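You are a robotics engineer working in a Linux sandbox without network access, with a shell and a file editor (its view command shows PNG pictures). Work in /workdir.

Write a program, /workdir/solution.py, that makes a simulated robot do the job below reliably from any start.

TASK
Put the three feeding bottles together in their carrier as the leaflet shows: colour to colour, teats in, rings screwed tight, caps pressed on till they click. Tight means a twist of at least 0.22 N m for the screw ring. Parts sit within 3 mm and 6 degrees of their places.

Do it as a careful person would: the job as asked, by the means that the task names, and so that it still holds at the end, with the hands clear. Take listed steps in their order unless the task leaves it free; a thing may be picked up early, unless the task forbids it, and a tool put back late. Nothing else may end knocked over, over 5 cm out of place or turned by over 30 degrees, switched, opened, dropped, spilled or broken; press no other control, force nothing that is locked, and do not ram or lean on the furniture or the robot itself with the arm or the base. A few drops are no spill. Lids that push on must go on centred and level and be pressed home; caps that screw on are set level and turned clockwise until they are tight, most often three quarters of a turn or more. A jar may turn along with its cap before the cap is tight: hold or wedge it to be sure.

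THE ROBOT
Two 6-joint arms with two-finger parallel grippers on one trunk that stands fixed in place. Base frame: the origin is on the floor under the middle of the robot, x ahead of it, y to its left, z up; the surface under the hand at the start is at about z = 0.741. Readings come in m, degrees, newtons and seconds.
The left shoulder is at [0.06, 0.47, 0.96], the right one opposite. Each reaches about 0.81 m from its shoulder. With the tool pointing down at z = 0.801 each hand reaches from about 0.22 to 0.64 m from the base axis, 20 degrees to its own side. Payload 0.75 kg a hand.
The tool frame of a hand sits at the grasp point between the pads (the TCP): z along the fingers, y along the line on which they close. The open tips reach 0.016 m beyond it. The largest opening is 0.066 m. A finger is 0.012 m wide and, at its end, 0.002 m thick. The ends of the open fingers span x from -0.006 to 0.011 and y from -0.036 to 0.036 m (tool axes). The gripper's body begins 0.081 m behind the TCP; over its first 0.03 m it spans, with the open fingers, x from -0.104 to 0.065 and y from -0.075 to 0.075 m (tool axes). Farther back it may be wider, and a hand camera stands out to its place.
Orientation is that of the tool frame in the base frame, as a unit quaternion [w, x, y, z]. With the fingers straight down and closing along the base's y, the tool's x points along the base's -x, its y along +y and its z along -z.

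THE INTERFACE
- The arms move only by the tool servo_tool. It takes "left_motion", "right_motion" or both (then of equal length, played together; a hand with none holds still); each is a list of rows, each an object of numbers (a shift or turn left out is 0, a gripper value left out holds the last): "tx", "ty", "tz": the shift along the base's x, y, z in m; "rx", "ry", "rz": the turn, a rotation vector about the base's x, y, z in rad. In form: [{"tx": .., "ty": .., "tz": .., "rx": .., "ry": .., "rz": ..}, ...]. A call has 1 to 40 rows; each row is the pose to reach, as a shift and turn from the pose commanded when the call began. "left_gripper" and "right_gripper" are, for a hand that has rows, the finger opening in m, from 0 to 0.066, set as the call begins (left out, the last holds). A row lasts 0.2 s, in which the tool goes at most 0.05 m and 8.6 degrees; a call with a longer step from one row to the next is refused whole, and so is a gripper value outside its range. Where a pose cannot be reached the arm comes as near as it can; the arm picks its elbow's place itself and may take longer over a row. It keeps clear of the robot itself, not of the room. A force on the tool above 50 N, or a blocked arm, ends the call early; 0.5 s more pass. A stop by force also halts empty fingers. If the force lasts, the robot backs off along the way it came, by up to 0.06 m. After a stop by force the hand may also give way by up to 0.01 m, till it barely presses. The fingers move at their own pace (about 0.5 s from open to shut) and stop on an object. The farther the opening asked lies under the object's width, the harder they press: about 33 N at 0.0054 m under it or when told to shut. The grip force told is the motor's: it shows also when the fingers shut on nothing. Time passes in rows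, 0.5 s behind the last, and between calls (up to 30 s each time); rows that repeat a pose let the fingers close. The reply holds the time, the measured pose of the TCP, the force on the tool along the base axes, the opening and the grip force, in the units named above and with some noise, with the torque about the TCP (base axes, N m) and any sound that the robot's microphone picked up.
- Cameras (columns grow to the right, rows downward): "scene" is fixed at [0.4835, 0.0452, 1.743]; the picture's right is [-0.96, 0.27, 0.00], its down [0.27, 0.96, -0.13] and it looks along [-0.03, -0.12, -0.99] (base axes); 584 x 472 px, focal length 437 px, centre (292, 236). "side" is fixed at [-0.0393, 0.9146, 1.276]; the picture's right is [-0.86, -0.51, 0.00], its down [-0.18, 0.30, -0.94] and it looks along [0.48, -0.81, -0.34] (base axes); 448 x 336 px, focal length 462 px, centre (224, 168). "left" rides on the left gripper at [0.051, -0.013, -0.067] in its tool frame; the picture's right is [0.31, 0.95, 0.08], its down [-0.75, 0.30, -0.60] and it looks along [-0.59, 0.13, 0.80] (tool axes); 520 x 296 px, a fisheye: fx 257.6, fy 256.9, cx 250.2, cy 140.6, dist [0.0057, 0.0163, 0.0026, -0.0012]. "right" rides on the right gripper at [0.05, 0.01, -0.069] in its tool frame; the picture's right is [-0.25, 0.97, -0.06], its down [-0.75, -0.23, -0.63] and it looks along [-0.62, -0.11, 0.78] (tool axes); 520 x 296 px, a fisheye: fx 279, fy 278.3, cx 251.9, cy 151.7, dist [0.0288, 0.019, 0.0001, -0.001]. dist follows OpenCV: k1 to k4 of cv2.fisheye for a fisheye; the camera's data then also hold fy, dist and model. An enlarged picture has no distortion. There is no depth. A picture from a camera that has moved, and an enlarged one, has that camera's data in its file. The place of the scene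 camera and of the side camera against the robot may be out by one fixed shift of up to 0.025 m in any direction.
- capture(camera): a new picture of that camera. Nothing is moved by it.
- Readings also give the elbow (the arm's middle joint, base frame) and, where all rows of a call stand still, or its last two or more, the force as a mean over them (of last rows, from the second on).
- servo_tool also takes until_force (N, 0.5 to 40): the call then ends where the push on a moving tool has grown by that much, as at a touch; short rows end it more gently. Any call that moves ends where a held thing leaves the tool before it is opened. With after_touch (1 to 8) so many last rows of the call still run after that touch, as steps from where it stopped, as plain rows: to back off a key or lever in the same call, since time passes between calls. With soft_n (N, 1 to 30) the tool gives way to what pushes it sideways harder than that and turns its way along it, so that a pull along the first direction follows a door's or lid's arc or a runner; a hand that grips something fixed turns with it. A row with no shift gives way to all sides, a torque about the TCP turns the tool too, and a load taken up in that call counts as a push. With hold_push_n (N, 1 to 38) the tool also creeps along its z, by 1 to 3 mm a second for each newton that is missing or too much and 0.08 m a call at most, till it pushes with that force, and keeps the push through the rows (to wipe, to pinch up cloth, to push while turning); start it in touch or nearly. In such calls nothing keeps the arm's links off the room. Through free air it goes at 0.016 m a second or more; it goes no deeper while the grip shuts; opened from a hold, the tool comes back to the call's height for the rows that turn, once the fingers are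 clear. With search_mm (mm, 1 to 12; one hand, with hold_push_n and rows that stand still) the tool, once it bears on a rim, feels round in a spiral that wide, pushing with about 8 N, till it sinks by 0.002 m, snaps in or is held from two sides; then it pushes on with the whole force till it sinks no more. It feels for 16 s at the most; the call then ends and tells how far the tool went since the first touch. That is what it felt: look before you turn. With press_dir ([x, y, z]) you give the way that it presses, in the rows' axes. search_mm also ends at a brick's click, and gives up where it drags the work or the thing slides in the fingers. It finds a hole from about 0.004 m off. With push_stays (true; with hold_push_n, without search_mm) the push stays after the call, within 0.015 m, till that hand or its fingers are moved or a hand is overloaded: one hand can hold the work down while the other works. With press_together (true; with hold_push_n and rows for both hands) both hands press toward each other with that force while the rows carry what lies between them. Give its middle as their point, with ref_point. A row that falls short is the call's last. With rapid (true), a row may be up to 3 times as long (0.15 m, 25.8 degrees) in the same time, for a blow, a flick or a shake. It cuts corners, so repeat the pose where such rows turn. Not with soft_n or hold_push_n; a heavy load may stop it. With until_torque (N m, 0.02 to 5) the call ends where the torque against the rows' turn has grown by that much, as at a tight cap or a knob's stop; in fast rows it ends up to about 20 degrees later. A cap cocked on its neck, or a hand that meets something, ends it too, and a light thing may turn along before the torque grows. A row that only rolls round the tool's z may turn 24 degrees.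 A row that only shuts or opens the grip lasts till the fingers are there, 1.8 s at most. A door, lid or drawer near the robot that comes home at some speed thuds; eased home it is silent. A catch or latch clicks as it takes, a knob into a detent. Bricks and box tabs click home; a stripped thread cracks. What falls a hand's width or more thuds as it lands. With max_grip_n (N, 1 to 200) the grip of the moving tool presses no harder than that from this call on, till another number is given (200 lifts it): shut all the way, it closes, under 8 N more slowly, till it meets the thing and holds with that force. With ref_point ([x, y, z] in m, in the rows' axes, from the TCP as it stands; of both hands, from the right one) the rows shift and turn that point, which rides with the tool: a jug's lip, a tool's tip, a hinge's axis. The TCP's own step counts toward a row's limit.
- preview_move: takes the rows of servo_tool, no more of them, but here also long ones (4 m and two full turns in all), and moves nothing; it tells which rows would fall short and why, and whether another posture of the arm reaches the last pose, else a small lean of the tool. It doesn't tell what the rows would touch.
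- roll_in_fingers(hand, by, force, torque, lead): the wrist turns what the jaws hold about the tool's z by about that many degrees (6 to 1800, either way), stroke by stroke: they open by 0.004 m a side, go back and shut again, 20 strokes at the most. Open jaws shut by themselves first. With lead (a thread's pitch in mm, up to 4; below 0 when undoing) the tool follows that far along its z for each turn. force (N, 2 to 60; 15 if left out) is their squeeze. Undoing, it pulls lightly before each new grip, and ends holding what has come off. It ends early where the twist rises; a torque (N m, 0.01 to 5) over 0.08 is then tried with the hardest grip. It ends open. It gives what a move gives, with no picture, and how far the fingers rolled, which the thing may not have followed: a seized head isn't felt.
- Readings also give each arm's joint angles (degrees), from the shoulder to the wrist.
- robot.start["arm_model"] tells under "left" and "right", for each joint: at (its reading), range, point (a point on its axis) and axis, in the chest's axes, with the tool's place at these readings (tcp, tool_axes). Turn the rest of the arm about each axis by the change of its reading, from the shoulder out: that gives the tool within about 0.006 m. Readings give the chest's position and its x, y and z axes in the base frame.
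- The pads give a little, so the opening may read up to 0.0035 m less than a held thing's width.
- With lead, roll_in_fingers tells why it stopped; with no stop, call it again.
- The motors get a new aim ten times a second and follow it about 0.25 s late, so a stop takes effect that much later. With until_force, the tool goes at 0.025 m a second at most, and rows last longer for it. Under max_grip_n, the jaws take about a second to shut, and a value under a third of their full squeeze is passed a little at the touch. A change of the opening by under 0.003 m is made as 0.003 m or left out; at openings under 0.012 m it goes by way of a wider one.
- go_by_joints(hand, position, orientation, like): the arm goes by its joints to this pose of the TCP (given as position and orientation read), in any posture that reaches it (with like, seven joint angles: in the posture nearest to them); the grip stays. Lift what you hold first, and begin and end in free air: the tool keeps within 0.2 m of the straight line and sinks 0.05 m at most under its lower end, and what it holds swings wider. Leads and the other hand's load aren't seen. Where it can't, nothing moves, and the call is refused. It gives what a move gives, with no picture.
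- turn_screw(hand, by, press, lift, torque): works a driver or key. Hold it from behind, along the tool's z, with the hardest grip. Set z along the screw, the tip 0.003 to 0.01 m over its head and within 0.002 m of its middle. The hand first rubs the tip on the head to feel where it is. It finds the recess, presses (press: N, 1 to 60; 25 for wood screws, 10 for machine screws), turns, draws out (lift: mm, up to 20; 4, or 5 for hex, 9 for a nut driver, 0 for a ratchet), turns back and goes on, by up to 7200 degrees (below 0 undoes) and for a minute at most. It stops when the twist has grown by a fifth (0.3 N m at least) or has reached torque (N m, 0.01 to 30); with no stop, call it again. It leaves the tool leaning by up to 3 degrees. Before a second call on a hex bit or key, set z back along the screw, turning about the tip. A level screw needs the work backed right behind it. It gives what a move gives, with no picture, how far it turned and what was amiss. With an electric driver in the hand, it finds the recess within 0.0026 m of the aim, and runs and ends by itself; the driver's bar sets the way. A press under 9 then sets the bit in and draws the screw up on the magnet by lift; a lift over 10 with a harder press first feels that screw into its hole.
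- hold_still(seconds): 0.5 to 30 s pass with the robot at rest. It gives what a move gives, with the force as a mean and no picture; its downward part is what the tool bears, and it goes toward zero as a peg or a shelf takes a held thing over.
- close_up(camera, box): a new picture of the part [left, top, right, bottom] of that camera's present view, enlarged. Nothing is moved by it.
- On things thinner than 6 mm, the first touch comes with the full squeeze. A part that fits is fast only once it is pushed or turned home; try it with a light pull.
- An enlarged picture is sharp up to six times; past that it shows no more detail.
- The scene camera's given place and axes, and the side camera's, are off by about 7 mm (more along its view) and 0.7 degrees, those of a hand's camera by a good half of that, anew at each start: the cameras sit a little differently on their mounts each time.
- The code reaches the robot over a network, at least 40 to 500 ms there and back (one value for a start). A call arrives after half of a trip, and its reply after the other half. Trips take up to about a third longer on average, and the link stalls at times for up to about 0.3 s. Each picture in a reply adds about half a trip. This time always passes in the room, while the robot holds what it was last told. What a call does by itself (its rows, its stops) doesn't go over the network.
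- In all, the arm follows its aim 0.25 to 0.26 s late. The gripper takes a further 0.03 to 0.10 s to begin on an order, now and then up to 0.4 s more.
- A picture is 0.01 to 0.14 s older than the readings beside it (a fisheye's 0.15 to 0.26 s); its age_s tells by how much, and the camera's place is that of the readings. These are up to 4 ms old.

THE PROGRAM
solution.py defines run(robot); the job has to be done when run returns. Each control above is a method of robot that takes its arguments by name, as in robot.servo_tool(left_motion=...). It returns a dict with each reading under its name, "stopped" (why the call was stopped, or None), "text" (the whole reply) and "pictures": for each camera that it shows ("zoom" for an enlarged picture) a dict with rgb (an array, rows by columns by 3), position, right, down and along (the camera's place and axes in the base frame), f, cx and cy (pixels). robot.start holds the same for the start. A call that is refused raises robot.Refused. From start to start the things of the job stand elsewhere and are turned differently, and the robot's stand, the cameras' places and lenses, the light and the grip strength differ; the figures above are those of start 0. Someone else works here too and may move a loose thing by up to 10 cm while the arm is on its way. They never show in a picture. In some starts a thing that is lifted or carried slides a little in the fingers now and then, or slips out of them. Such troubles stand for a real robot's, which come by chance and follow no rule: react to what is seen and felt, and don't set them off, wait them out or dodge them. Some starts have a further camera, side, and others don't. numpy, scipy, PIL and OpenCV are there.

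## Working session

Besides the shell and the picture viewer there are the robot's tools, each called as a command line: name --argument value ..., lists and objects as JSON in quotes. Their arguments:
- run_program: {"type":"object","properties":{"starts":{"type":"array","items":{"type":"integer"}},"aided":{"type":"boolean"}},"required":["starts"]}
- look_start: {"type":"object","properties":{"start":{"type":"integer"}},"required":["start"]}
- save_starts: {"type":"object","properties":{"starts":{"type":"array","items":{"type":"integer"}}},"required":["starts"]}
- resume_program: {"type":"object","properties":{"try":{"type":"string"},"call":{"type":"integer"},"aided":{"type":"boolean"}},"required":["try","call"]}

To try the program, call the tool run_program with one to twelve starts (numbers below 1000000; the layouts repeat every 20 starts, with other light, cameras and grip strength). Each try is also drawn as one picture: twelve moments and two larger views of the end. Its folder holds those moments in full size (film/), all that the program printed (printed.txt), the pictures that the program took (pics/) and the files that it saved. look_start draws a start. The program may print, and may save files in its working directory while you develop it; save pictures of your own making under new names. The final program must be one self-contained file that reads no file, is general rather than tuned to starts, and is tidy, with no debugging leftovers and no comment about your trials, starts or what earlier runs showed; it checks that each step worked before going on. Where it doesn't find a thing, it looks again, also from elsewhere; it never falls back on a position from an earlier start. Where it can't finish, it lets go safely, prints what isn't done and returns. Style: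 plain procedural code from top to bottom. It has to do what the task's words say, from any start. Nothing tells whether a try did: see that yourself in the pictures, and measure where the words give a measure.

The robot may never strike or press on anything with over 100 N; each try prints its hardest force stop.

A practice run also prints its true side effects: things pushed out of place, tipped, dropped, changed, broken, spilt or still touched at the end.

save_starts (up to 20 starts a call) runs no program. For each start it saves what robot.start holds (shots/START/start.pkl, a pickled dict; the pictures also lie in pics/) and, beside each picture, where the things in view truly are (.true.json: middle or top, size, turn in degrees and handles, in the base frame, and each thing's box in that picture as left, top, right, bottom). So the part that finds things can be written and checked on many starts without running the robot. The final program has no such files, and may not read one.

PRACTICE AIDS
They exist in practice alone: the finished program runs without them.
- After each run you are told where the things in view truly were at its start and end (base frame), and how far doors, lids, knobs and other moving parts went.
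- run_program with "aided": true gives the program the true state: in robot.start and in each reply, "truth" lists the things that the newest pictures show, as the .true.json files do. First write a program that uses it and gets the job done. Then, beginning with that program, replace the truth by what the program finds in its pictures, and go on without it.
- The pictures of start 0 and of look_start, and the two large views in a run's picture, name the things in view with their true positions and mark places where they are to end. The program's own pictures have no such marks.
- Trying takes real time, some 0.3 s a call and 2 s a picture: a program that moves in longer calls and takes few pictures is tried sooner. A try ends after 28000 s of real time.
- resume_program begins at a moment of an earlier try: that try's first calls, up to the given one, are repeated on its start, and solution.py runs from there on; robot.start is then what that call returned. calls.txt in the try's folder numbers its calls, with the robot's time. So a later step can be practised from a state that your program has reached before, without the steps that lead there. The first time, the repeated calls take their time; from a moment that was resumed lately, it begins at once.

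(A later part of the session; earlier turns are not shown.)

```bash
cd /workdir; wc -l src/*; cat mk.sh; cat src/p8*; 
```

```text
  280 src/p1_base.py
  206 src/p2_shapes.py
  154 src/p3_fit.py
  211 src/p4_survey.py
   90 src/p5_calib.py
  326 src/p6_plan.py
  145 src/p7_find.py
  420 src/p8_hands.py
   97 src/p9_job.py
 1929 total
#!/bin/bash
# usage: mk.sh "dict(...)"  -> debug build ; mk.sh final
cd /workdir
if [ "$1" = final ]; then cat src/p*.py | grep -v '#D$' > solution.py
else (cat src/p*.py; echo; echo "OPT=dict($1)"; cat dev/log.py) > solution.py; fi
python3 -m py_compile solution.py && (python3 -m pyflakes solution.py 2>/dev/null | head); wc -l solution.py


# ---------------------------------------------------------------- picking and placing

CREEP = 7 * MM
TOUCH, FIRM_TOUCH = 3.5, 13
# Heights in mm over its place from which a part is lowered, at which it is looked at once more, and when it is down.
ENTRIES = {"bottle": (62, 38, 6), "teat": (40, 16, 3), "ring": (52, 16, 3.5), "cap": (44, 16, 2.8)}
# Between which of its heights, in mm, a part has to be held to be put on.
HOLD_HEIGHTS = {"bottle": (45, 78), "teat": (22, 48), "ring": (0, 25), "cap": (3, 30)}


def descend(job, arm, goal):
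    """Lowers the tool in short steps, each of which also works off most of the sideways miss that the joints'
    friction leaves, for as long as the tool follows. Returns how far above the goal it ends."""
    way = (tool_now(job, arm) - goal)[2, 3]
    if way > 22 * MM or arm.lagging[1] <= 0:
        go(job, arm, [raised(goal, min(10 * MM, 0.6 * way))], CREEP)
    ordered = (tool_now(job, arm) - goal)[2, 3]
    for _ in range(15):
        miss = ((tool_now(job, arm) - goal) @ (arm.hold if arm.held else shift(PAD)))[:3, 3]
        note_step_down(job, arm, miss)  #D
        push = job.reading[arm.side + "_wrist_force"][2]
        if push < TOUCH:
            ordered = max(ordered, miss[2] - 3 * MM)
        drop = min(5 * MM, miss[2], ordered + 3 * MM, ordered + 7 * MM - miss[2])
        if drop < 1 * MM or push > FIRM_TOUCH:
            break
        ordered -= drop
        if servo(job, arm, [np.r_[np.clip(-0.7 * miss[:2], -1.5 * MM, 1.5 * MM), -drop, 0, 0, 0]])["stopped"]:
            raise Setback(f"the {arm.side} arm was stopped: {job.reading['stopped']}")
    print()  #D
    return miss[2]


def sink(job, arm, goal, enough):
    """Lowers the held part, and circles and twists it where it catches on a rim; tells whether it got low enough."""
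    phases = np.linspace(0, 4 * np.pi, 17)[1:]
    circles = np.minimum(2 * np.sin(phases / 4), 1)[:, None] * turn(Z, phases)[:, :3, 0]
    left = descend(job, arm, goal)
    for size in (2, 4):
        if left > enough:
            tool, pivot = tool_now(job, arm), shift(arm.held.pose[:3, 3])
            twists = pivot @ turn(Z, size * DEG * np.sin(1.5 * phases)) @ inv(pivot)
            servo(job, arm, steps_from(tool, shift(size * MM * circles) @ twists @ tool))
            left = (tool_now(job, arm) - goal)[2, 3]
            print('      wriggled %.1f -> %.1f' % ((tool - goal)[2, 3] * 1000, left * 1000))  #D
    return left <= enough


def close_on(job, arm, thing, width):
    grip = GRIPS[thing.kind]
    set_gap(job, arm, 0, grip.force)
    print('      gap %.1f force %.0f' % (gap_now(job, arm) * 1000, job.reading[arm.side + '_grip_force']))  #D
    if not grip.least < gap_now(job, arm) < width + 5 * MM:
        thing.tumbled = bool(thing.pocket) and not thing.aboard
        raise Setback(f"the fingers shut to {gap_now(job, arm) / MM:.0f} mm at the {name_of(thing)}")


def settle_attitude(job, part):
    """Looks from three sides at a part that may have tumbled, and keeps the attitude that fits the views best."""
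    arm, middle, views = nearest_arm(ready_arms(job), part), middle_of(job, part), []
    make_way_for(job, arm)
    for roll in (-110, 0, 110):
        anchor = within_reach(arm, upright_over(arm, middle + 0.03 * Z, roll * DEG))
        travel(job, arm, viewpoint(job, arm, anchor, part, WIDE_OPEN), WIDE_OPEN)
        views.append(hand_view(job, arm))
    poses = resting(job, part, any_attitude(part.kind))
    offsets = (middle - apply(poses, job.size * part.shape.height / 2 * Z[None])[:, 0]) * [1, 1, 0]
    poses = [part.pose, *shift(offsets + floor_at(job, middle[None]) * Z) @ poses]
    for keep in (8, 1):
        fits = []
        for part.pose in poses:
            supports = [refit(job, view, [part], shift(middle_of(job, part)), [3, 3, 4, 9, 9, 9]) for view in views]
            fits.append(Record(support=sum(supports), pose=part.pose))
        poses = [best.pose for best in sorted(fits, key=lambda best: -best.support)[:keep]]
    print('      attitudes', sorted([(round(float(p.support) / 3, 2), round(lean(p.pose) / DEG), round(bearing(p.pose[:3, 2]) / DEG)) for p in fits])[::-1][:6])  #D
    part.pose, part.tumbled = poses[0], False


def look_at_loose(job, view, thing):
    if thing.aboard or lean(thing.pose) > 0.1 * DEG:
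        doubts = [3, 3, 1, 3, 3, 5], [8, 8, 8, 3, 3, 3], [6, 6, 5, 15, 15, 15]
    else:
        doubts = [3, 3, 0, 0, 0, 5 * thing.shape.angular], [6, 6, 0, 0, 0, 10 * thing.shape.angular]
    support = refit(job, view, [thing], shift(middle_of(job, thing)), *doubts)
    if support < LEAST_SUPPORT[thing.kind] or skin_points(job, [thing])[:, 2].min() < -5 * MM:
        job.false_finds = job.false_finds[-2:] + [copy_of(thing, thing.pose)]
        thing.aboard, thing.tumbled = False, thing is not job.carrier
        raise Setback(f"the {name_of(thing)} isn't where it was")


def drawn_back(job, tool, thing):
    """The tool pose from which the fingers go round a thing, and to which they leave it."""
    depth = PAD[2] - apply(inv(tool), skin_points(job, [thing]))[:, 2].min()
    return tool @ shift(-np.clip(depth + 0.02, 0.04, 0.06) * Z)


def aim_at(job, arm, thing, tool):
    """Looks at a thing, and moves the tool pose that is to grip it by as much as the thing is seen to be off."""
    hold = inv(tool) @ thing.pose
    look_at_loose(job, hand_view(job, arm), thing)
    if not thing.shape.angular:
        thing.pose = thing.pose @ turn(Z, bearing((inv(thing.pose) @ tool @ hold)[:3, 0]))
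    return thing.pose @ inv(hold)


def come_near(job, arm, thing, tool):
    """Opens the hand and takes it to a good viewpoint near a grasp; returns the grasp as the look corrects it."""
    opening = opening_for(arm.width)
    travel(job, arm, viewpoint(job, arm, drawn_back(job, tool, thing) @ shift(0.02 * Z), thing, opening), opening)
    return aim_at(job, arm, thing, tool)


def close_in(job, arm, thing, tool):
    """Looks once more at a thing, brings the fingers round it and grips it."""
    hold = inv(tool) @ thing.pose
    go(job, arm, [drawn_back(job, tool, thing)], 2 * CREEP)
    if sight_share(job, arm, tool_now(job, arm)[None], thing, gap_now(job, arm))[0] > 0.4:
        tool = aim_at(job, arm, thing, tool)
    go(job, arm, [tool @ shift(-0.022 * Z)], 2 * CREEP)
    move(job, arm, [tool], CREEP, until_force=20)
    note_move(job, arm, tool)  #D
    if norm((tool_now(job, arm) - tool)[:3, 3]) > 7 * MM:
        raise Setback(f"the {arm.side} hand stopped short of the {name_of(thing)}")
    close_on(job, arm, thing, arm.width)
    arm.held, arm.hold = thing, inv(tool_now(job, arm)) @ thing.pose
    arm.hold[1, 3] = hold[1, 3]


def take_hold(job, thing, target):
    """Grips a thing, if possible in such a way that it can be brought to the target; returns the arm that holds it."""
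    if thing.tumbled:
        settle_attitude(job, thing)
    arm, tool = plan_grasp(job, thing, target)
    make_way_for(job, arm)
    close_in(job, arm, thing, come_near(job, arm, thing, tool))
    return arm


def pick_up(job, part):
    arm = take_hold(job, part, seat_of(job, part))
    rise = ENTRIES[part.kind][0] * MM if part.aboard else 0.03
    part.aboard, part.turned, part.twists, job.sounds = False, 0.0, [0.0], ""
    go(job, arm, [raised(tool_now(job, arm), rise)], 2 * CREEP)
    return arm


def release(job, arm):
    relax(job, arm)
    thing, arm.held = arm.held, None
    set_gap(job, arm, opening_for(arm.width))
    go(job, arm, [drawn_back(job, tool_now(job, arm), thing)], 2 * CREEP)


def look_at_hold(job, arm):
    """Sees how the held thing sits in the fingers, which squeeze it if it is soft; returns the view.
    What can't be made out twice running is set down."""
    view, tool, thing = hand_view(job, arm), tool_now(job, arm), arm.held
    grip = GRIPS[thing.kind]
    if gap_now(job, arm) < grip.least:
        raise Setback(f"the {name_of(thing)} has left the fingers")
    squeeze = min(gap_now(job, arm) / arm.width + 0.04, 1) if grip.soft else 1
    squeezed = inv(arm.hold) @ np.diag([1, squeeze, 1, 1]) @ arm.hold
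    thing.pose = tool @ arm.hold @ squeezed
    between_pads = tool @ shift(PAD) @ turn(Y, np.arctan2(arm.hold[0, 2], arm.hold[2, 2]))
    support = refit(job, view, [thing], between_pads,
                    [1, 0.7, 1, 1, 2, 0.5], [4, 0.7, 5, 1, 4, 0.5], [6, 1, 8, 4, 20, 8])
    thing.pose = thing.pose @ inv(squeezed)
    if support < LEAST_SUPPORT[thing.kind]:
        if thing.tumbled:
            set_down(job, arm)
        thing.tumbled = True
        raise Setback(f"the {name_of(thing)} doesn't sit in the fingers as it should")
    arm.hold, thing.tumbled = inv(tool) @ thing.pose, False
    return view


def look_at_seat(job, view, part):
    """Fits the carrier, and then what stands in the part's pocket, as far as the view shows them."""
    if shows(job, view, job.carrier) and align_carrier(job, view) < FAIR_SUPPORT:
        raise Setback("the carrier isn't where it was")
    stack = [other for other in cargo(job) if other.pocket == part.pocket]
    if any(shows(job, view, other) for other in stack):
        refit(job, view, stack, stack[0].pose, [1.3, 1.3, 0.7, 0.4, 0.4, 0])
        for line in outlines(job, view, stack[-1:], 80):
            find_edges(job, view, line, 4)
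            print('      top %.2f share %.2f' % (line.support, line.share))  #D
            if line.share > 0.5 and line.support < 0.7 * FAIR_SUPPORT:
                line.thing.done = False
                raise Setback(f"the {name_of(line.thing)} isn't where it was")


def plan_placing(job, arm):
    """The easiest tool pose that has the held part on its place."""
    part, grip = arm.held, GRIPS[arm.held.kind]
    tools = seat_of(job, part) @ grip.spins @ inv(arm.hold)
    plan = best_of(job, arm, tools, np.minimum(strain(arm, raised(tools, 0.05)), 2), opening_for(arm.width),
                   [job.carrier, *stack_under(job, part)])
    print('   place cost %.2f' % plan.cost, (joints_for(arm, plan.tool) / DEG).round())  #D
    return plan


def set_down(job, arm):
    """Sets the held part down on a free spot of the table."""
    part, target = arm.held, plan_rest(job, arm)
    print('   set down at', (target[:3, 3] * 1000).round(), 'lean %.0f' % (lean(target) / DEG))  #D
    make_way_for(job, arm)
    travel(job, arm, raised(target, 0.04) @ inv(arm.hold))
    descend(job, arm, raised(target, -2 * MM) @ inv(arm.hold))
    release(job, arm)
    part.pose, part.tumbled = shift((part.pose - target)[:3, 3] * [1, 1, 0]) @ target, bool(lean(target) > DEG)


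def hand_over(job, giver):
    """Turns a ring or cap the right way up by passing it to the other hand."""
    part, taker = giver.held, other_arm(job, giver)
    giving, taking = plan_handover(job, giver)
    hold, taker.width = inv(taking) @ giving @ giver.hold, giver.width
    make_way_for(job, giver)
    travel(job, giver, giving)
    look_at_hold(job, giver)
    things = job.things
    job.things = things + fingers(job, tool_now(job, giver), gap_now(job, giver))
    close_in(job, taker, part, come_near(job, taker, part, part.pose @ inv(hold)))
    job.things = things
    release(job, giver)
    park(job, giver)


def is_held_right(job, arm):
    """Whether the hand, as it holds a part, can put it on its place without the fingers being in the way."""
    lowest, highest = HOLD_HEIGHTS[arm.held.kind]
    return (lowest < (inv(arm.hold) @ shift(PAD))[2, 3] / job.size / MM < highest
            and not too_steep(arm.held, np.pi - lean(arm.hold)) and plan_placing(job, arm).cost < 5)


def fetch(job, part):
    """Gets a part into a hand such that it can be put on; that may take a handover, or setting it down."""
    for arm in job.arms:
        if arm.held not in (None, part):
            set_down(job, arm)
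    for _ in range(5):
        arm = next((arm for arm in job.arms if arm.held), None) or pick_up(job, part)
        look_at_hold(job, arm)
        if is_held_right(job, arm):
            return arm
        if part.kind in ("ring", "cap") and lean(arm.hold) < 135 * DEG and other_arm(job, arm).mounted:
            hand_over(job, arm)
        else:
            set_down(job, arm)
    raise Setback(f"the {name_of(part)} can't be gripped the right way")


def lower_to_seat(job, arm, part):
    """Lowers the held part, guided by a look from afar and one from close by; tells whether it came right down."""
    entry, near, down = np.array(ENTRIES[part.kind]) * MM
    under = [job.carrier, *stack_under(job, part)]
    spin = inv(seat_of(job, part)) @ plan_placing(job, arm).tool @ arm.hold

    def over(height):
        return raised(seat_of(job, part), height) @ spin @ inv(arm.hold)

    travel(job, arm, viewpoint(job, arm, over(entry - 0.03), under[-1], gap_now(job, arm)))
    look_at_seat(job, look_at_hold(job, arm), part)
    travel(job, arm, over(entry))
    if descend(job, arm, over(near)) > 6 * MM:
        raise Setback(f"the {name_of(part)} meets something above its place")
    look_at_seat(job, look_at_hold(job, arm), part)
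    if part.kind != "bottle" or sink(job, arm, over(near / 2), 3 * MM):
        sink(job, arm, over(-1 * MM), down)
    relax(job, arm)
    look_at_hold(job, arm)
    miss = inv(seat_of(job, part)) @ part.pose
    print('      down', (miss[:3, 3] * 1000).round(1), 'lean %.1f' % (lean(miss) / DEG))  #D
    if clicked(job) or miss[2, 3] < down and lean(miss) < 6 * DEG:
        return True
    go(job, arm, [raised(tool_now(job, arm), entry - miss[2, 3])], CREEP)
    return False


def put_on(job, arm, part):
    """Sets the held part into its pocket or on its bottle."""
    make_way_for(job, arm)
    if not any(lower_to_seat(job, arm, part) for _ in range(3)):
        set_down(job, arm)
        raise Setback(f"the {name_of(part)} doesn't go down to its place")
    release(job, arm)
    part.aboard, part.pose = True, seat_of(job, part)


def sits_right(job, arm, part):
    """Looks whether a part that is aboard sits centred, level and far enough down."""
    make_way_for(job, arm)
    tool = tool_now(job, arm)
    top = point_of(job, part, part.shape.height)
    if norm(tool[:3, 3] - top) > 0.08:
        tool = upright_over(arm, top, 0)
    travel(job, arm, viewpoint(job, arm, shift(top - tool[:3, 3]) @ tool @ shift(-PAD), part, WIDE_OPEN), WIDE_OPEN)
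    view = hand_view(job, arm)
    if shows(job, view, job.carrier) and align_carrier(job, view) < 0.7 * FAIR_SUPPORT:
        raise Setback("the carrier isn't where it was")
    if refit(job, view, [part], shift(middle_of(job, part)),
             [2, 2, 2, 3, 3, 2], [3, 3, 3, 8, 8, 3], [5, 5, 5, 15, 15, 5]) < LEAST_SUPPORT[part.kind]:
        part.aboard, part.tumbled = False, True
        raise Setback(f"the {name_of(part)} isn't on its place")
    miss = shift(-job.size * part.shape.height / 2 * Z) @ inv(seat_of(job, part)) @ shift(middle_of(job, part))
    print('      miss', (miss[:3, 3] * 1000).round(1), 'lean %.1f' % (lean(part.pose) / DEG))  #D
    return norm(miss[:2, 3]) < 3 * MM and miss[2, 3] < 3 * MM and lean(part.pose) < 6 * DEG


def bring_carrier_near(job):
    """Slides the carrier to where the hands can work on all three pockets. It is too heavy to lift."""
    way = slide_way(job)
    arm = take_hold(job, job.carrier, way[-1])
    for stretch in np.split(way, 3):
        go(job, arm, stretch @ inv(arm.hold), 2 * CREEP)
        note_move(job, arm, stretch[-1] @ inv(arm.hold), true_of(job, job.carrier))  #D
    release(job, arm)


# ---------------------------------------------------------------- screwing and pressing

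ROLL_LIMIT = 166 * DEG
LEAST_TURN = 270 * DEG
# Twists as the wrist reads them, which is about 0.04 N m more than the ring gets.
SNUG_TWIST, SURE_TWIST, TIGHT_TWIST = 0.16, 0.3, 0.38


def upright_over(arm, point, roll):
    """The tool straight down, with its fingertips round a point and its last joint at this roll."""
    tool = shift(point + PAD[2] * Z) @ turn(Y, np.pi)
    return tool @ turn(Z, roll - joints_for(arm, tool)[5])


def upright_arm(job, part):
    """The arm that comes straight down on a part most easily; one that is there already is preferred."""
    top = point_of(job, part, 0.06)
    return min(ready_arms(job),
               key=lambda arm: reach_cost(arm, top, [0]) + 0.5 * norm(tool_now(job, arm)[:3, 3] - top))


def bear_down(job, arm, axis, push, by=0.0):
    """Pushes down along a vertical axis while turning clockwise by an angle; returns how far the hand has turned."""
    roll = joints_now(job, arm)[5]
    by = min(by, ROLL_LIMIT - roll)
    height = tool_now(job, arm)[2, 3] - PAD[2] - THREAD_PITCH * by / (360 * DEG)
    go(job, arm, [upright_over(arm, np.r_[axis[:2], height], roll + by)], push=push)
    note_move(job, arm, upright_over(arm, axis, joints_now(job, arm)[5]), 'push %d roll %.0f' % (push, joints_now(job, arm)[5] / DEG))  #D
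    return joints_now(job, arm)[5] - roll


def is_tight(ring):
    """Whether the last two readings of the twist are well beyond what is asked, or many of them surely so."""
    return sum(ring.twists[-2:]) > 2 * TIGHT_TWIST or sum(ring.twists[-8:]) > 8 * SURE_TWIST


def turn_ring(job, arm, ring, axis):
    """One stroke with the gripped ring. As the twist grows the steps shorten, and the hand bears down harder
    so that the carrier doesn't turn along."""
    gap = gap_now(job, arm)
    while joints_now(job, arm)[5] < ROLL_LIMIT - 5 * DEG and not is_tight(ring):
        snug = sum(twist > SNUG_TWIST for twist in ring.twists[-5:])
        step = 3 if snug else 10 if ring.turned > LEAST_TURN else 30
        ring.turned += bear_down(job, arm, axis, 7 + 3 * snug, step * DEG)
        ring.twists.append(job.reading[arm.side + "_torque"][2])
        ring.pose = place_of(job, ring)
        if norm(tool_now(job, arm)[:3, 3] - PAD[2] * Z - axis) > 7 * MM or gap_now(job, arm) < gap - 2.5 * MM:
            break


def screw_tight(job, ring):
    """Screws a ring down, stroke by stroke, until the twist shows that it is tight."""
    arm = upright_arm(job, ring)
    make_way_for(job, arm)
    travel(job, arm, upright_over(arm, point_of(job, ring, 0.055), -ROLL_LIMIT), WIDE_OPEN)
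    for _ in range(6):
        look_at_seat(job, hand_view(job, arm), ring)
        axis = point_of(job, ring, 8 * MM)
        if descend(job, arm, upright_over(arm, axis, -ROLL_LIMIT)) > 4 * MM:
            raise Setback(f"the fingers don't get down round the {name_of(ring)}")
        close_on(job, arm, ring, 2 * job.size * ring.shape.radius)
        turn_ring(job, arm, ring, axis)
        relax(job, arm)
        set_gap(job, arm, WIDE_OPEN)
        print('      turned %.0f' % (ring.turned / DEG), true_of(job, ring))  #D
        if is_tight(ring):
            break
        go(job, arm, [upright_over(arm, axis + 10 * MM * Z, -ROLL_LIMIT)])
    go(job, arm, [raised(tool_now(job, arm), 0.045)], 2 * CREEP)
    if not is_tight(ring):
        ring.turned = 0.0
        raise Setback(f"the {name_of(ring)} turns without getting tight")
    if ring.turned < LEAST_TURN:
        ring.twists = [0.0]
        raise Setback(f"the {name_of(ring)} sticks after only {ring.turned / DEG:.0f} degrees")


def press_home(job, cap):
    """Presses on a cap's top with the fingertips, harder and harder, until it clicks."""
    arm = upright_arm(job, cap)
    make_way_for(job, arm)
    roll = joints_now(job, arm)[5]
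    travel(job, arm, upright_over(arm, point_of(job, cap, cap.shape.height + 0.025), roll), WIDE_OPEN)
    look_at_seat(job, hand_view(job, arm), cap)
    axis = point_of(job, cap, cap.shape.height) - PAD[0] * tool_now(job, arm)[:3, 0]
    set_gap(job, arm, 0.013)
    descend(job, arm, upright_over(arm, axis + 2 * MM * Z, roll))
    for push in range(6, 42, 5):
        bear_down(job, arm, axis, push)
        if clicked(job):
            break
    relax(job, arm)
    go(job, arm, [raised(tool_now(job, arm), 0.02)], 2 * CREEP)
    if not clicked(job) or not sits_right(job, arm, cap):
        raise Setback(f"the {name_of(cap)} hasn't clicked home")


def clicked(job):
    return "snap" in job.sounds or "click" in job.sounds
```

```bash
cd /workdir; cat src/p9*
```

```text
# ---------------------------------------------------------------- the job

MOST_SETBACKS = 24


def make_job(robot):
    job = Record(robot=robot, reading=robot.start, chance=np.random.default_rng(0), sounds="", retries=0,
                 arms=[make_arm(robot.start, side) for side in ("left", "right")],
                 errors=np.zeros(36), size=1.0, views=[], calibrations=[], things=[], trays=[], false_finds=[],
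                 leaflet=np.zeros((0, 3)), carrier=make_thing("carrier", "white", None),
                 parts=[make_thing(kind, PLAIN.get(kind, colour), None, colour)
                        for kind, colour in product(("bottle", "teat", "ring", "cap"), COLOURS)])
    job.arms[0].errors, job.arms[1].errors, job.scene_errors = np.split(job.errors, [15, 30])
    return job


def fit_part(job, part):
    """Puts one part on its place and makes it fast. One that is nowhere on the table may have fallen on its place."""
    if part not in job.things:
        part.pose, part.aboard, part.tumbled = seat_of(job, part), True, False
        job.things.append(part)
    if not (part.aboard and (part.turned or clicked(job) or sits_right(job, upright_arm(job, part), part))):
        arm = fetch(job, part)
        put_on(job, arm, part)
        if not sits_right(job, arm, part):
            raise Setback(f"the {name_of(part)} sits askew")
    part.pose = place_of(job, part)
    if part.kind == "ring" and not is_tight(part):
        screw_tight(job, part)
        survey(job)
    if part.kind == "cap":
        press_home(job, part)
    part.done, job.sounds, job.retries = True, "", 0


def work(job):
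    """Finds the things and does what is left to do, in the leaflet's order."""
    if OVERLOOKS not in job.calibrations:
        calibrate(job, survey(job), OVERLOOKS)
    views = survey(job)
    if CARRIER_LOOKS not in job.calibrations:
        note_step(job, 'carrier')  #D
        for bearable in (0.5, 0.7, 1):
            if work_cost(job, job.carrier.pose[None])[0] > bearable:
                bring_carrier_near(job)
                views = survey(job)
        calibrate(job, views, CARRIER_LOOKS)
    for part in job.parts:
        if not part.done:
            note_step(job, name_of(part))  #D
            fit_part(job, part)


def back_off(job):
    """Takes the hands out of touch; a hand keeps a thing only if its fingers still show that it is there."""
    for arm in job.arms:
        if arm.held and gap_now(job, arm) < GRIPS[arm.held.kind].least:
            job.things.remove(arm.held)
            arm.held.tumbled, arm.held = True, None
        if arm.held is job.carrier:
            arm.held = None
        tool = tool_now(job, arm)
        if tool[2, 3] < 0.2:
            relax(job, arm)
            if not arm.held:
                set_gap(job, arm, min(gap_now(job, arm) + 0.02, WIDE_OPEN))
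            move(job, arm, [within_reach(arm, raised(tool, 0.04))], 2 * CREEP)


def let_go(job):
    """Puts down what the hands still hold, and takes them clear."""
    for arm in job.arms:
        try:
            if arm.held:
                set_down(job, arm)
            park(job, arm)
        except (Setback, job.robot.Refused) as setback:
            print(f"While clearing the {arm.side} hand: {setback}")


def run(robot):
    job = make_job(robot)
    job = resume(job)  #D
    for _ in range(MOST_SETBACKS):
        try:
            work(job)
            break
        except (Setback, robot.Refused) as setback:
            print(f"Setback: {setback}")
            if note_setback(job): break  #D
            job.retries += 1
            back_off(job)
    let_go(job)
    undone = [name_of(part) for part in job.parts if not part.done]
    print("Not done: " + ", ".join(undone) if undone else "All three bottles are put together.")
```

```bash
cd /workdir; cat src/p1*; cat src/p3*
```

```text
"""Puts three feeding bottles together in their carrier: bottles, teats, screw rings, caps.

Poses are 4 x 4 matrices in the table's frame: the base's axes, with heights counted from the table top.
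Where the arms and cameras truly stand in that frame is measured from the pictures.
"""

from itertools import permutations, product
from types import SimpleNamespace as Record

import cv2
import numpy as np
from numpy.linalg import inv, norm
from scipy.spatial.transform import Rotation

X, Y, Z = np.eye(3)
MM = 0.001
DEG = np.pi / 180
ROUGH_BASE = -0.741 * Z

# The joints: how far each trails its command, how well the force reading tells that, and its sag per m of reach.
JOINTS = [0, 1, 3, 4, 5, 6]
JOINT_LAG = np.array([0.14, 0.78, 0.38, 0.13, 0.18, 0.19]) * DEG
JOINT_LAG_DOUBT = np.array([0.4, 0.35, 0.25, 0.2, 0.2, 0.5]) * DEG
JOINT_REVERSAL = np.array([0.04, 0.12, 0.1, 0.1, 0.1, 0.1]) * DEG
JOINT_SAG = np.array([0.0, -2.4, -0.7, 0.0, 0.0, 0.0]) * DEG
FREE_STIFFNESS = np.array([80.0, 90.0, 90.0, 40.0, 40.0, 15.0])
LOADED_STIFFNESS = np.array([300.0, 330.0, 550.0, 100.0, 100.0, 15.0])

# Where the fingertips bear on a thing, in the tool's frame.
PAD = np.array([3, 0, 13]) * MM
WIDE_OPEN = 0.066


class Setback(Exception):
    """A step didn't work; its text tells what was seen or felt."""


# ---------------------------------------------------------------- poses

def shift(offset):
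    """The pose (or poses) that shifts by the offset."""
    offset = np.asarray(offset, float)
    pose = np.tile(np.eye(4), offset.shape[:-1] + (1, 1))
    pose[..., :3, 3] = offset
    return pose


def turn(axis, angle=1.0):
    """The pose (or poses) that turns by the rotation vector axis * angle."""
    vector = np.asarray(angle, float)[..., None] * axis
    pose = shift(np.zeros(vector.shape))
    pose[..., :3, :3] = Rotation.from_rotvec(vector.reshape(-1, 3)).as_matrix().reshape(vector.shape + (3,))
    return pose


def twist(values):
    """The pose (or poses) from a shift, a rotation vector and, where given, stretches along x, y and z."""
    pose = shift(values[..., :3]) @ turn(values[..., 3:6])
    pose[..., :values.shape[-1] - 6] *= 1 + values[..., None, 6:]
    return pose


def unstretched(pose):
    return pose / np.r_[norm(pose[:3, :3], axis=0), 1]


def untwist(pose):
    return np.concatenate([pose[..., :3, 3], Rotation.from_matrix(pose[..., :3, :3]).as_rotvec()], -1)


def apply(pose, points):
    """Points (n x 3) as moved by a pose, or by each of several poses."""
    return points @ np.swapaxes(pose[..., :3, :3], -1, -2) + pose[..., None, :3, 3]


def raised(pose, height):
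    return shift(height * Z) @ pose


def lean(pose):
    """The angle between a pose's z axis and the vertical."""
    return np.arccos(np.clip(pose[..., 2, 2], -1, 1))


def bearing(vector):
    return np.arctan2(vector[..., 1], vector[..., 0])


def on_the_table(pose):
    return shift(pose[:3, 3] * [1, 1, 0]) @ turn(Z, bearing(pose[:3, 0]))


def dot(first, second):
    return np.einsum("...i,...i", first, second)


def unit(vectors):
    return vectors / norm(vectors, axis=-1, keepdims=True)


def grid(*values):
    """Every combination of the values, as one flat array for each argument."""
    return [axis.ravel() for axis in np.meshgrid(*values, indexing="ij")]


# ---------------------------------------------------------------- arms

def read_pose(reading, side):
    pose = shift(reading[side + "_position"])
    pose[:3, :3] = Rotation.from_quat(np.roll(reading[side + "_orientation"], -1)).as_matrix()
    return pose


def told_camera_pose(picture):
    pose = shift(picture["position"])
    axes = np.column_stack([picture["right"], picture["down"], picture["along"]])
    pose[:3, :3] = Rotation.from_matrix(axes).as_matrix()
    return pose


def make_arm(start, side):
    """An arm's measures. Its errors are: six joint offsets, the base's shift, the camera's shift and turn."""
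    model = start["arm_model"][side]
    _, shoulder, elbow, _, wrist, _ = np.array(model["point"])[JOINTS]
    upper = elbow - shoulder
    outward = turn(Z, bearing(wrist - shoulder))[:3, 0]
    return Record(
        side=side, shoulder=shoulder + start["chest position"],
        upper=norm(upper), fore=norm(wrist - elbow), hand=norm(model["tcp"] - wrist),
        crook=np.arctan2(upper @ outward, upper[2]) - model["at"][1] * DEG,
        limits=np.array(model["range"])[JOINTS] * DEG,
        mount=inv(read_pose(start, side)) @ told_camera_pose(start["pictures"][side]),
        errors=None, mounted=False, lagging=np.zeros(6), lead=np.zeros(6), held=None, hold=None, width=0.0)


def forward(arm, joints):
    q = np.moveaxis(joints, -1, 0)
    return (shift(arm.shoulder) @ turn(Z, q[0]) @ turn(Y, q[1] + arm.crook) @ shift(arm.upper * Z)
            @ turn(Y, q[2] - arm.crook) @ shift(arm.fore * Z)
            @ turn(Z, q[3]) @ turn(Y, q[4]) @ turn(Z, q[5]) @ shift(arm.hand * Z))


def backward(arm, pose):
    wrist = pose[..., :3, 3] - arm.hand * pose[..., :3, 2] - arm.shoulder
    cosine = ((wrist ** 2).sum(-1) - arm.upper ** 2 - arm.fore ** 2) / (2 * arm.upper * arm.fore)
    bend = np.arccos(np.clip(cosine, -1, np.cos(6 * DEG)))
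    pitch = (np.arctan2(norm(wrist[..., :2], axis=-1), wrist[..., 2])
             - np.arctan2(arm.fore * np.sin(bend), arm.upper + arm.fore * np.cos(bend)))
    rest = inv(turn(Z, bearing(wrist)) @ turn(Y, pitch + bend)) @ pose
    return np.stack([bearing(wrist), pitch - arm.crook, bend + arm.crook, bearing(rest[..., :3, 2]),
                     lean(rest), np.arctan2(rest[..., 2, 1], -rest[..., 2, 0])], -1)


def true_pose(arm, joints):
    """Where the tool truly is at these joint readings."""
    return shift(ROUGH_BASE + arm.errors[6:9]) @ forward(arm, joints + arm.errors[:6])


def joints_for(arm, pose):
    """The joint readings at which the tool truly has this pose."""
    return backward(arm, shift(-ROUGH_BASE - arm.errors[6:9]) @ pose) - arm.errors[:6]


def joints_now(job, arm):
    return backward(arm, read_pose(job.reading, arm.side))


def tool_now(job, arm):
    return true_pose(arm, joints_now(job, arm))


def other_arm(job, arm):
    return job.arms[arm.side == "left"]


def gap_now(job, arm):
    return job.reading[arm.side + "_finger_gap"]


def strain(arm, pose):
    """How awkward a tool pose is: 0 when easy, 1 with the arm nearly straight, infinite out of reach."""
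    joints = joints_for(arm, pose)
    bend = joints[..., 2] - arm.crook
    within = ((joints > arm.limits[:, 0] + 3 * DEG) & (joints < arm.limits[:, 1] - 3 * DEG)).all(-1)
    usable = within & (bend > 22 * DEG) & (bend < 152 * DEG) & (joints[..., 4] > 15 * DEG)
    return np.where(usable, np.clip((62 * DEG - bend) / (40 * DEG), 0, 1) ** 2, np.inf)


# ---------------------------------------------------------------- moving

def servo(job, arm, steps, gap=None, **options):
    """One servo_tool call; each step is a shift and a rotation vector from the commanded pose."""
    names = ("tx", "ty", "tz", "rx", "ry", "rz")
    options[arm.side + "_motion"] = [dict(zip(names, map(float, step))) for step in steps]
    if gap is not None:
        options[arm.side + "_gripper"] = float(gap)
    job.reading = job.robot.servo_tool(**options)
    job.sounds += job.reading.get("heard") or ""
    if arm.held:
        pose = tool_now(job, arm) @ arm.hold
        arm.held.pose = on_the_table(pose) if arm.held is job.carrier else pose
    return job.reading


def lead_under(arm, joints, point, wrench):
    """How far the joints' command is ahead of them when they bear a force and torque at a point of the tool."""
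    poses = forward(arm, joints + 1e-5 * np.eye(7, 6)) @ shift(point)
    lead = -(steps_from(poses[6], poses[:6]) / 1e-5) @ wrench / FREE_STIFFNESS
    free = np.clip(lead, -1.5 * JOINT_LAG, 1.5 * JOINT_LAG)
    return free + (lead - free) * FREE_STIFFNESS / LOADED_STIFFNESS


def command_lead(job, arm, joints):
    """How far the joints' command is ahead of them now, from their last movement and the motors' torque."""
    force = job.reading.get(arm.side + "_mean force", job.reading[arm.side + "_wrist_force"])
    felt = lead_under(arm, joints, -arm.hand * Z, np.concatenate([force, job.reading[arm.side + "_torque"]]))
    return np.clip(arm.lead, felt - JOINT_LAG_DOUBT, felt + JOINT_LAG_DOUBT)


def steps_from(origin, poses):
    """Shifts and rotation vectors, in base axes, that lead from one pose to others."""
    steps = untwist(poses @ inv(origin))
    steps[..., :3] = poses[..., :3, 3] - origin[..., :3, 3]
    return steps


def path_through(arm, corners, pace):
    """Tool poses along straight lines through the corners, one a row, easing in and out."""
    corners = np.array(corners)
    joints = joints_for(arm, corners)
    legs = steps_from(corners[:-1], corners[1:])
    swing = np.maximum(norm(legs[:, 3:], axis=1), abs(np.diff(joints[:, 5])))
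    marks = np.cumsum(np.r_[0, np.maximum(norm(legs[:, :3], axis=1), 0.28 * swing) + 1e-6])
    way = [marks[-1]]
    while way[0] > 0:
        way.insert(0, way[0] - min(pace, 1 * MM + 1.2 * (marks[-1] - way[0]), 8 * MM + 0.5 * way[0]))
    between = np.column_stack([np.interp(way[1:], marks, column) for column in np.c_[joints, corners[:, :3, 3]].T])
    path = true_pose(arm, between[:, :6])
    path[:, :3, 3] = between[:, 6:]
    return path


def move(job, arm, goals, pace=0.04, push=0.0, **options):
    """Takes the tool through the goals, leading each joint by its lag. False if the move was stopped."""
    joints = joints_now(job, arm)
    commands = [joints + command_lead(job, arm, joints)]
    pushing = lead_under(arm, joints, PAD, np.r_[push * Z, 0, 0, 0])
    for target in joints_for(arm, path_through(arm, [true_pose(arm, joints), *goals], pace)):
        arm.lagging = np.clip(arm.lagging + (target - joints) / JOINT_REVERSAL, -1, 1)
        joints = target
        arm.lead = np.where(abs(pushing) > JOINT_LAG, pushing, arm.lagging * JOINT_LAG)
        command = target + arm.lead
        step = steps_from(forward(arm, commands[-1]), forward(arm, command))
        rows = int(max(norm(step[:3]) / 0.047, norm(step[3:]) / (8.3 * DEG))) + 1
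        commands.extend(np.linspace(commands[-1], command, rows + 1)[1:])
    commands = np.array(commands + commands[-1:])
    wrists = (forward(arm, commands) @ shift(-arm.hand * Z))[:, :2, 3] - arm.shoulder[:2]
    poses = forward(arm, commands + np.outer(norm(wrists, axis=1), JOINT_SAG))
    for first in range(0, len(poses) - 1, 40):
        if servo(job, arm, steps_from(poses[first], poses[first + 1:first + 41]), **options)["stopped"]:
            arm.lagging = arm.lead = np.zeros(6)
            return False
    return True


def go(job, arm, goals, pace=0.04, **options):
    """A move that has to run to its end."""
    if not move(job, arm, goals, pace, **options):
        raise Setback(f"the {arm.side} arm was stopped: {job.reading['stopped']}")


def relax(job, arm):
    """Takes the strain out of an arm that is in touch with something, so that it won't spring when it lets go."""
    joints = joints_now(job, arm)
    servo(job, arm, [steps_from(forward(arm, joints + command_lead(job, arm, joints)), forward(arm, joints))])
    arm.lagging = arm.lead = np.zeros(6)


def set_gap(job, arm, gap, force=200):
    servo(job, arm, np.zeros((1, 6)), gap, max_grip_n=force)


# ---------------------------------------------------------------- fitting shapes to pictures

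# Shares of an outline that lie on the picture's edges.
FAIR_SUPPORT, SURE_SUPPORT, GOOD_SUPPORT, CERTAIN_SUPPORT = 0.35, 0.5, 0.6, 0.7
LEAST_SUPPORT = {"carrier": 0.4, "bottle": 0.35, "teat": 0.38, "ring": 0.5, "cap": 0.42}
GROWTH = np.repeat([[0], [0], [1]], 3, axis=0)


def edge_strength(steps, contrasts):
    """How much colour steps across an edge look like the contrast expected there."""
    return np.maximum(dot(steps, contrasts.astype(np.float32)) + 0.55 * np.sqrt(dot(steps, steps)), 0)


def slopes_of(view, width):
    """The picture's colour steps to the right and downward, blurred to this width."""
    blurred = cv2.GaussianBlur(view.lab, (0, 0), width)
    return [cv2.Sobel(blurred, -1, *order, scale=0.3 * width) for order in ((1, 0), (0, 1))]


def likeness(job, view, line, poses, slopes):
    """For each pose, the sum over an outline's points of how clear an edge (0 to 1) runs along there."""
    spots = pixels(view, job.size * line.points, poses)
    rightward, downward = (sample(slope, spots) for slope in slopes)
    right, down = line.inward.T[..., None].astype(np.float32)
    across, along = rightward * right + downward * down, rightward * down - downward * right
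    strength = edge_strength(across, line.contrasts)
    clarity = strength / (strength + 12) * dot(across, across) / (dot(across, across) + 4 * dot(along, along) + 1e-6)
    return np.where(in_picture(view, spots), clarity, 0.2).sum(-1)


def find_edges(job, view, line, reach):
    """Notes the picture's edge next to each point of an outline, how clear it is, and how many points lie on one."""
    spots = pixels(view, job.size * line.points, line.thing.pose)
    offsets = np.arange(-reach - 1.5, reach + 1.6, 0.5)
    across = spots[:, None] + offsets[:, None] * line.inward[:, None]
    along = line.inward[:, None, ::-1] * [1, -1]
    colours = np.array([sample(view.lab, across + aside * along) for aside in (-1.5, 0, 1.5)])
    steps = (colours[:, :, 4:] + colours[:, :, 3:-1] - colours[:, :, 1:-3] - colours[:, :, :-4]).mean(0) / 3
    strength = edge_strength(steps, line.contrasts[:, None])
    before, here, after, offsets = strength[:, :-2], strength[:, 1:-1], strength[:, 2:], offsets[3:-3]
    askew = norm(colours[2] - colours[0], axis=-1)[:, 3:-3] / 3 / (norm(steps, axis=-1)[:, 1:-1] + 1e-6)
    peaks = np.where((here > before) & (here >= after), here, 0)
    aligned = 1 / (1 + (np.minimum(askew, 9) / 0.4) ** 4)
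    exact = offsets + (peaks > 0) * (before - after) / np.minimum(before + after - 2 * here, -1e-6) / 4
    best = np.arange(len(spots)), (peaks * aligned * np.exp(-(offsets / (0.7 * reach)) ** 2)).argmax(1)
    line.found = spots + exact[best][:, None] * line.inward
    line.clarity = aligned[best] * peaks[best] ** 2 / (peaks[best] ** 2 + 6)
    hits = line.clarity * np.exp(-(exact[best] / (2.5 * edge_doubt(view, line))) ** 2)
    line.support = np.prod([hits[part].mean() ** part.mean() for part in (line.marked, ~line.marked) if part.any()])


def edge_doubt(view, line):
    """By how many pixels a true edge may lie off the shape's outline."""
    return 0.45 + 0.25 * MM * view.focus[0] / norm(line.thing.pose[:3, 3] - view.pose[:3, 3])


def edge_flow(job, view, line, frame, spread):
    """How far an outline's points move inward in the picture for each of the spread's twists in a frame."""
    nudged = frame @ twist(1e-5 * np.vstack([spread.T, 0 * spread.T[0]])) @ inv(frame) @ line.thing.pose
    spots = pixels(view, job.size * line.points, nudged)
    return dot(spots[:-1] - spots[-1], line.inward).T / 1e-5


def edge_misses(job, view, line, leeway):
    """How far inward the found edges lie from an outline, and what weight each deserves."""
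    misses = ((line.found - pixels(view, job.size * line.points, line.thing.pose)) * line.inward).sum(1)
    doubt = edge_doubt(view, line)
    weights = line.clarity / (1 + (misses / (leeway * doubt)) ** 2) ** 2
    return misses, weights * min(line.spacing, 5) / 25 / doubt ** 2


def outlines(job, view, things, count):
    hiding = things + [other for other in job.things if other not in things]
    if view.arm and things[0].kind != "fingertip":
        hiding += fingers(job, view.pose @ inv(camera_in_tool(view.arm)), view.gap)
    lines = [outline(job, view, thing, hiding, count * (1 + len(thing.shape.marks) // 3)) for thing in things]
    return [line for line in lines if line.share > 0.12]


def shows(job, view, thing):
    return any(line.share > 0.2 for line in outlines(job, view, [thing], 40))


def fit(job, view, things, frame, spread):
    """Moves the things together onto their edges in the picture and returns their outlines there.
    The spread's columns are the likely twists in the frame."""
    starts, unity = [inv(frame) @ thing.pose for thing in things], np.eye(len(spread.T))

    def put(amount):
        for thing, start in zip(things, starts):
            thing.pose = frame @ twist(spread @ amount) @ start

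    lines = outlines(job, view, things, max(16, 48 // len(things)))
    if not lines:
        return []
    flow = np.vstack([edge_flow(job, view, line, frame, spread) for line in lines])
    stiffness = flow.T @ flow / len(flow)
    span, best = 1.5 * np.sqrt(np.trace(stiffness)), 0 * unity[:1]
    while span > 2:
        scatter = np.linalg.cholesky(inv(unity / 1.5 + stiffness / span ** 2))
        count = int(np.clip(40 * span, 200, 2000))
        jumps = job.chance.normal(size=(count, len(unity))) @ scatter.T
        tries = np.vstack([best, job.chance.choice(best, count) + jumps])
        slopes = slopes_of(view, np.clip(span / 5, 1.2, 6))
        motions = frame @ twist(tries @ spread.T) @ inv(frame)
        scores = sum(likeness(job, view, line, motions @ line.thing.pose, slopes) for line in lines)
        best = tries[np.argsort(0.002 * (tries ** 2).sum(1) - scores / len(flow))[:8]]
        span = min(span / 2, 12)
    amount = best[0]
    put(amount)
    for reach in (5, 3):
        lines = outlines(job, view, things, 80)
        for line in lines:
            find_edges(job, view, line, reach)
            line.flow = edge_flow(job, view, line, frame @ twist(spread @ amount), spread)
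        for leeway in (1.5 * reach, reach, 0.7 * reach):
            matrix, pull = unity.copy(), -amount
            for line in lines:
                misses, weights = edge_misses(job, view, line, leeway)
                matrix += line.flow.T * weights @ line.flow
                pull += line.flow.T * weights @ misses
            amount = amount + np.linalg.solve(matrix, pull)
            put(amount)
    for line in lines:
        find_edges(job, view, line, 3)
    return lines


def support_of(lines):
    """The share of the outlines' points that lie on edges of the picture."""
    return sum(line.support * len(line.points) for line in lines) / max(sum(len(line.points) for line in lines), 15)


def spread_of(doubt):
    return np.diag(doubt * np.repeat([MM, DEG, 0.01], 3)[:len(doubt)])


def refit(job, view, things, frame, *doubts):
    """Fits things together within ever wider doubts (mm, degrees and percent of stretch, in the frame) until they
    fit well; a further fit has to be clearly better to count. Returns their support."""
    starts = poses = [thing.pose for thing in things]
    support = 0.1
    for doubt in doubts:
        set_poses(things, starts)
        lines = fit(job, view, things, frame, spread_of(doubt))
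        note_fit(job, view, things, lines, frame, starts[0])  #D
        if support_of(lines) > support + 0.1:
            support, poses = support_of(lines), [thing.pose for thing in things]
        if support > GOOD_SUPPORT:
            break
    set_poses(things, poses)
    return support
```

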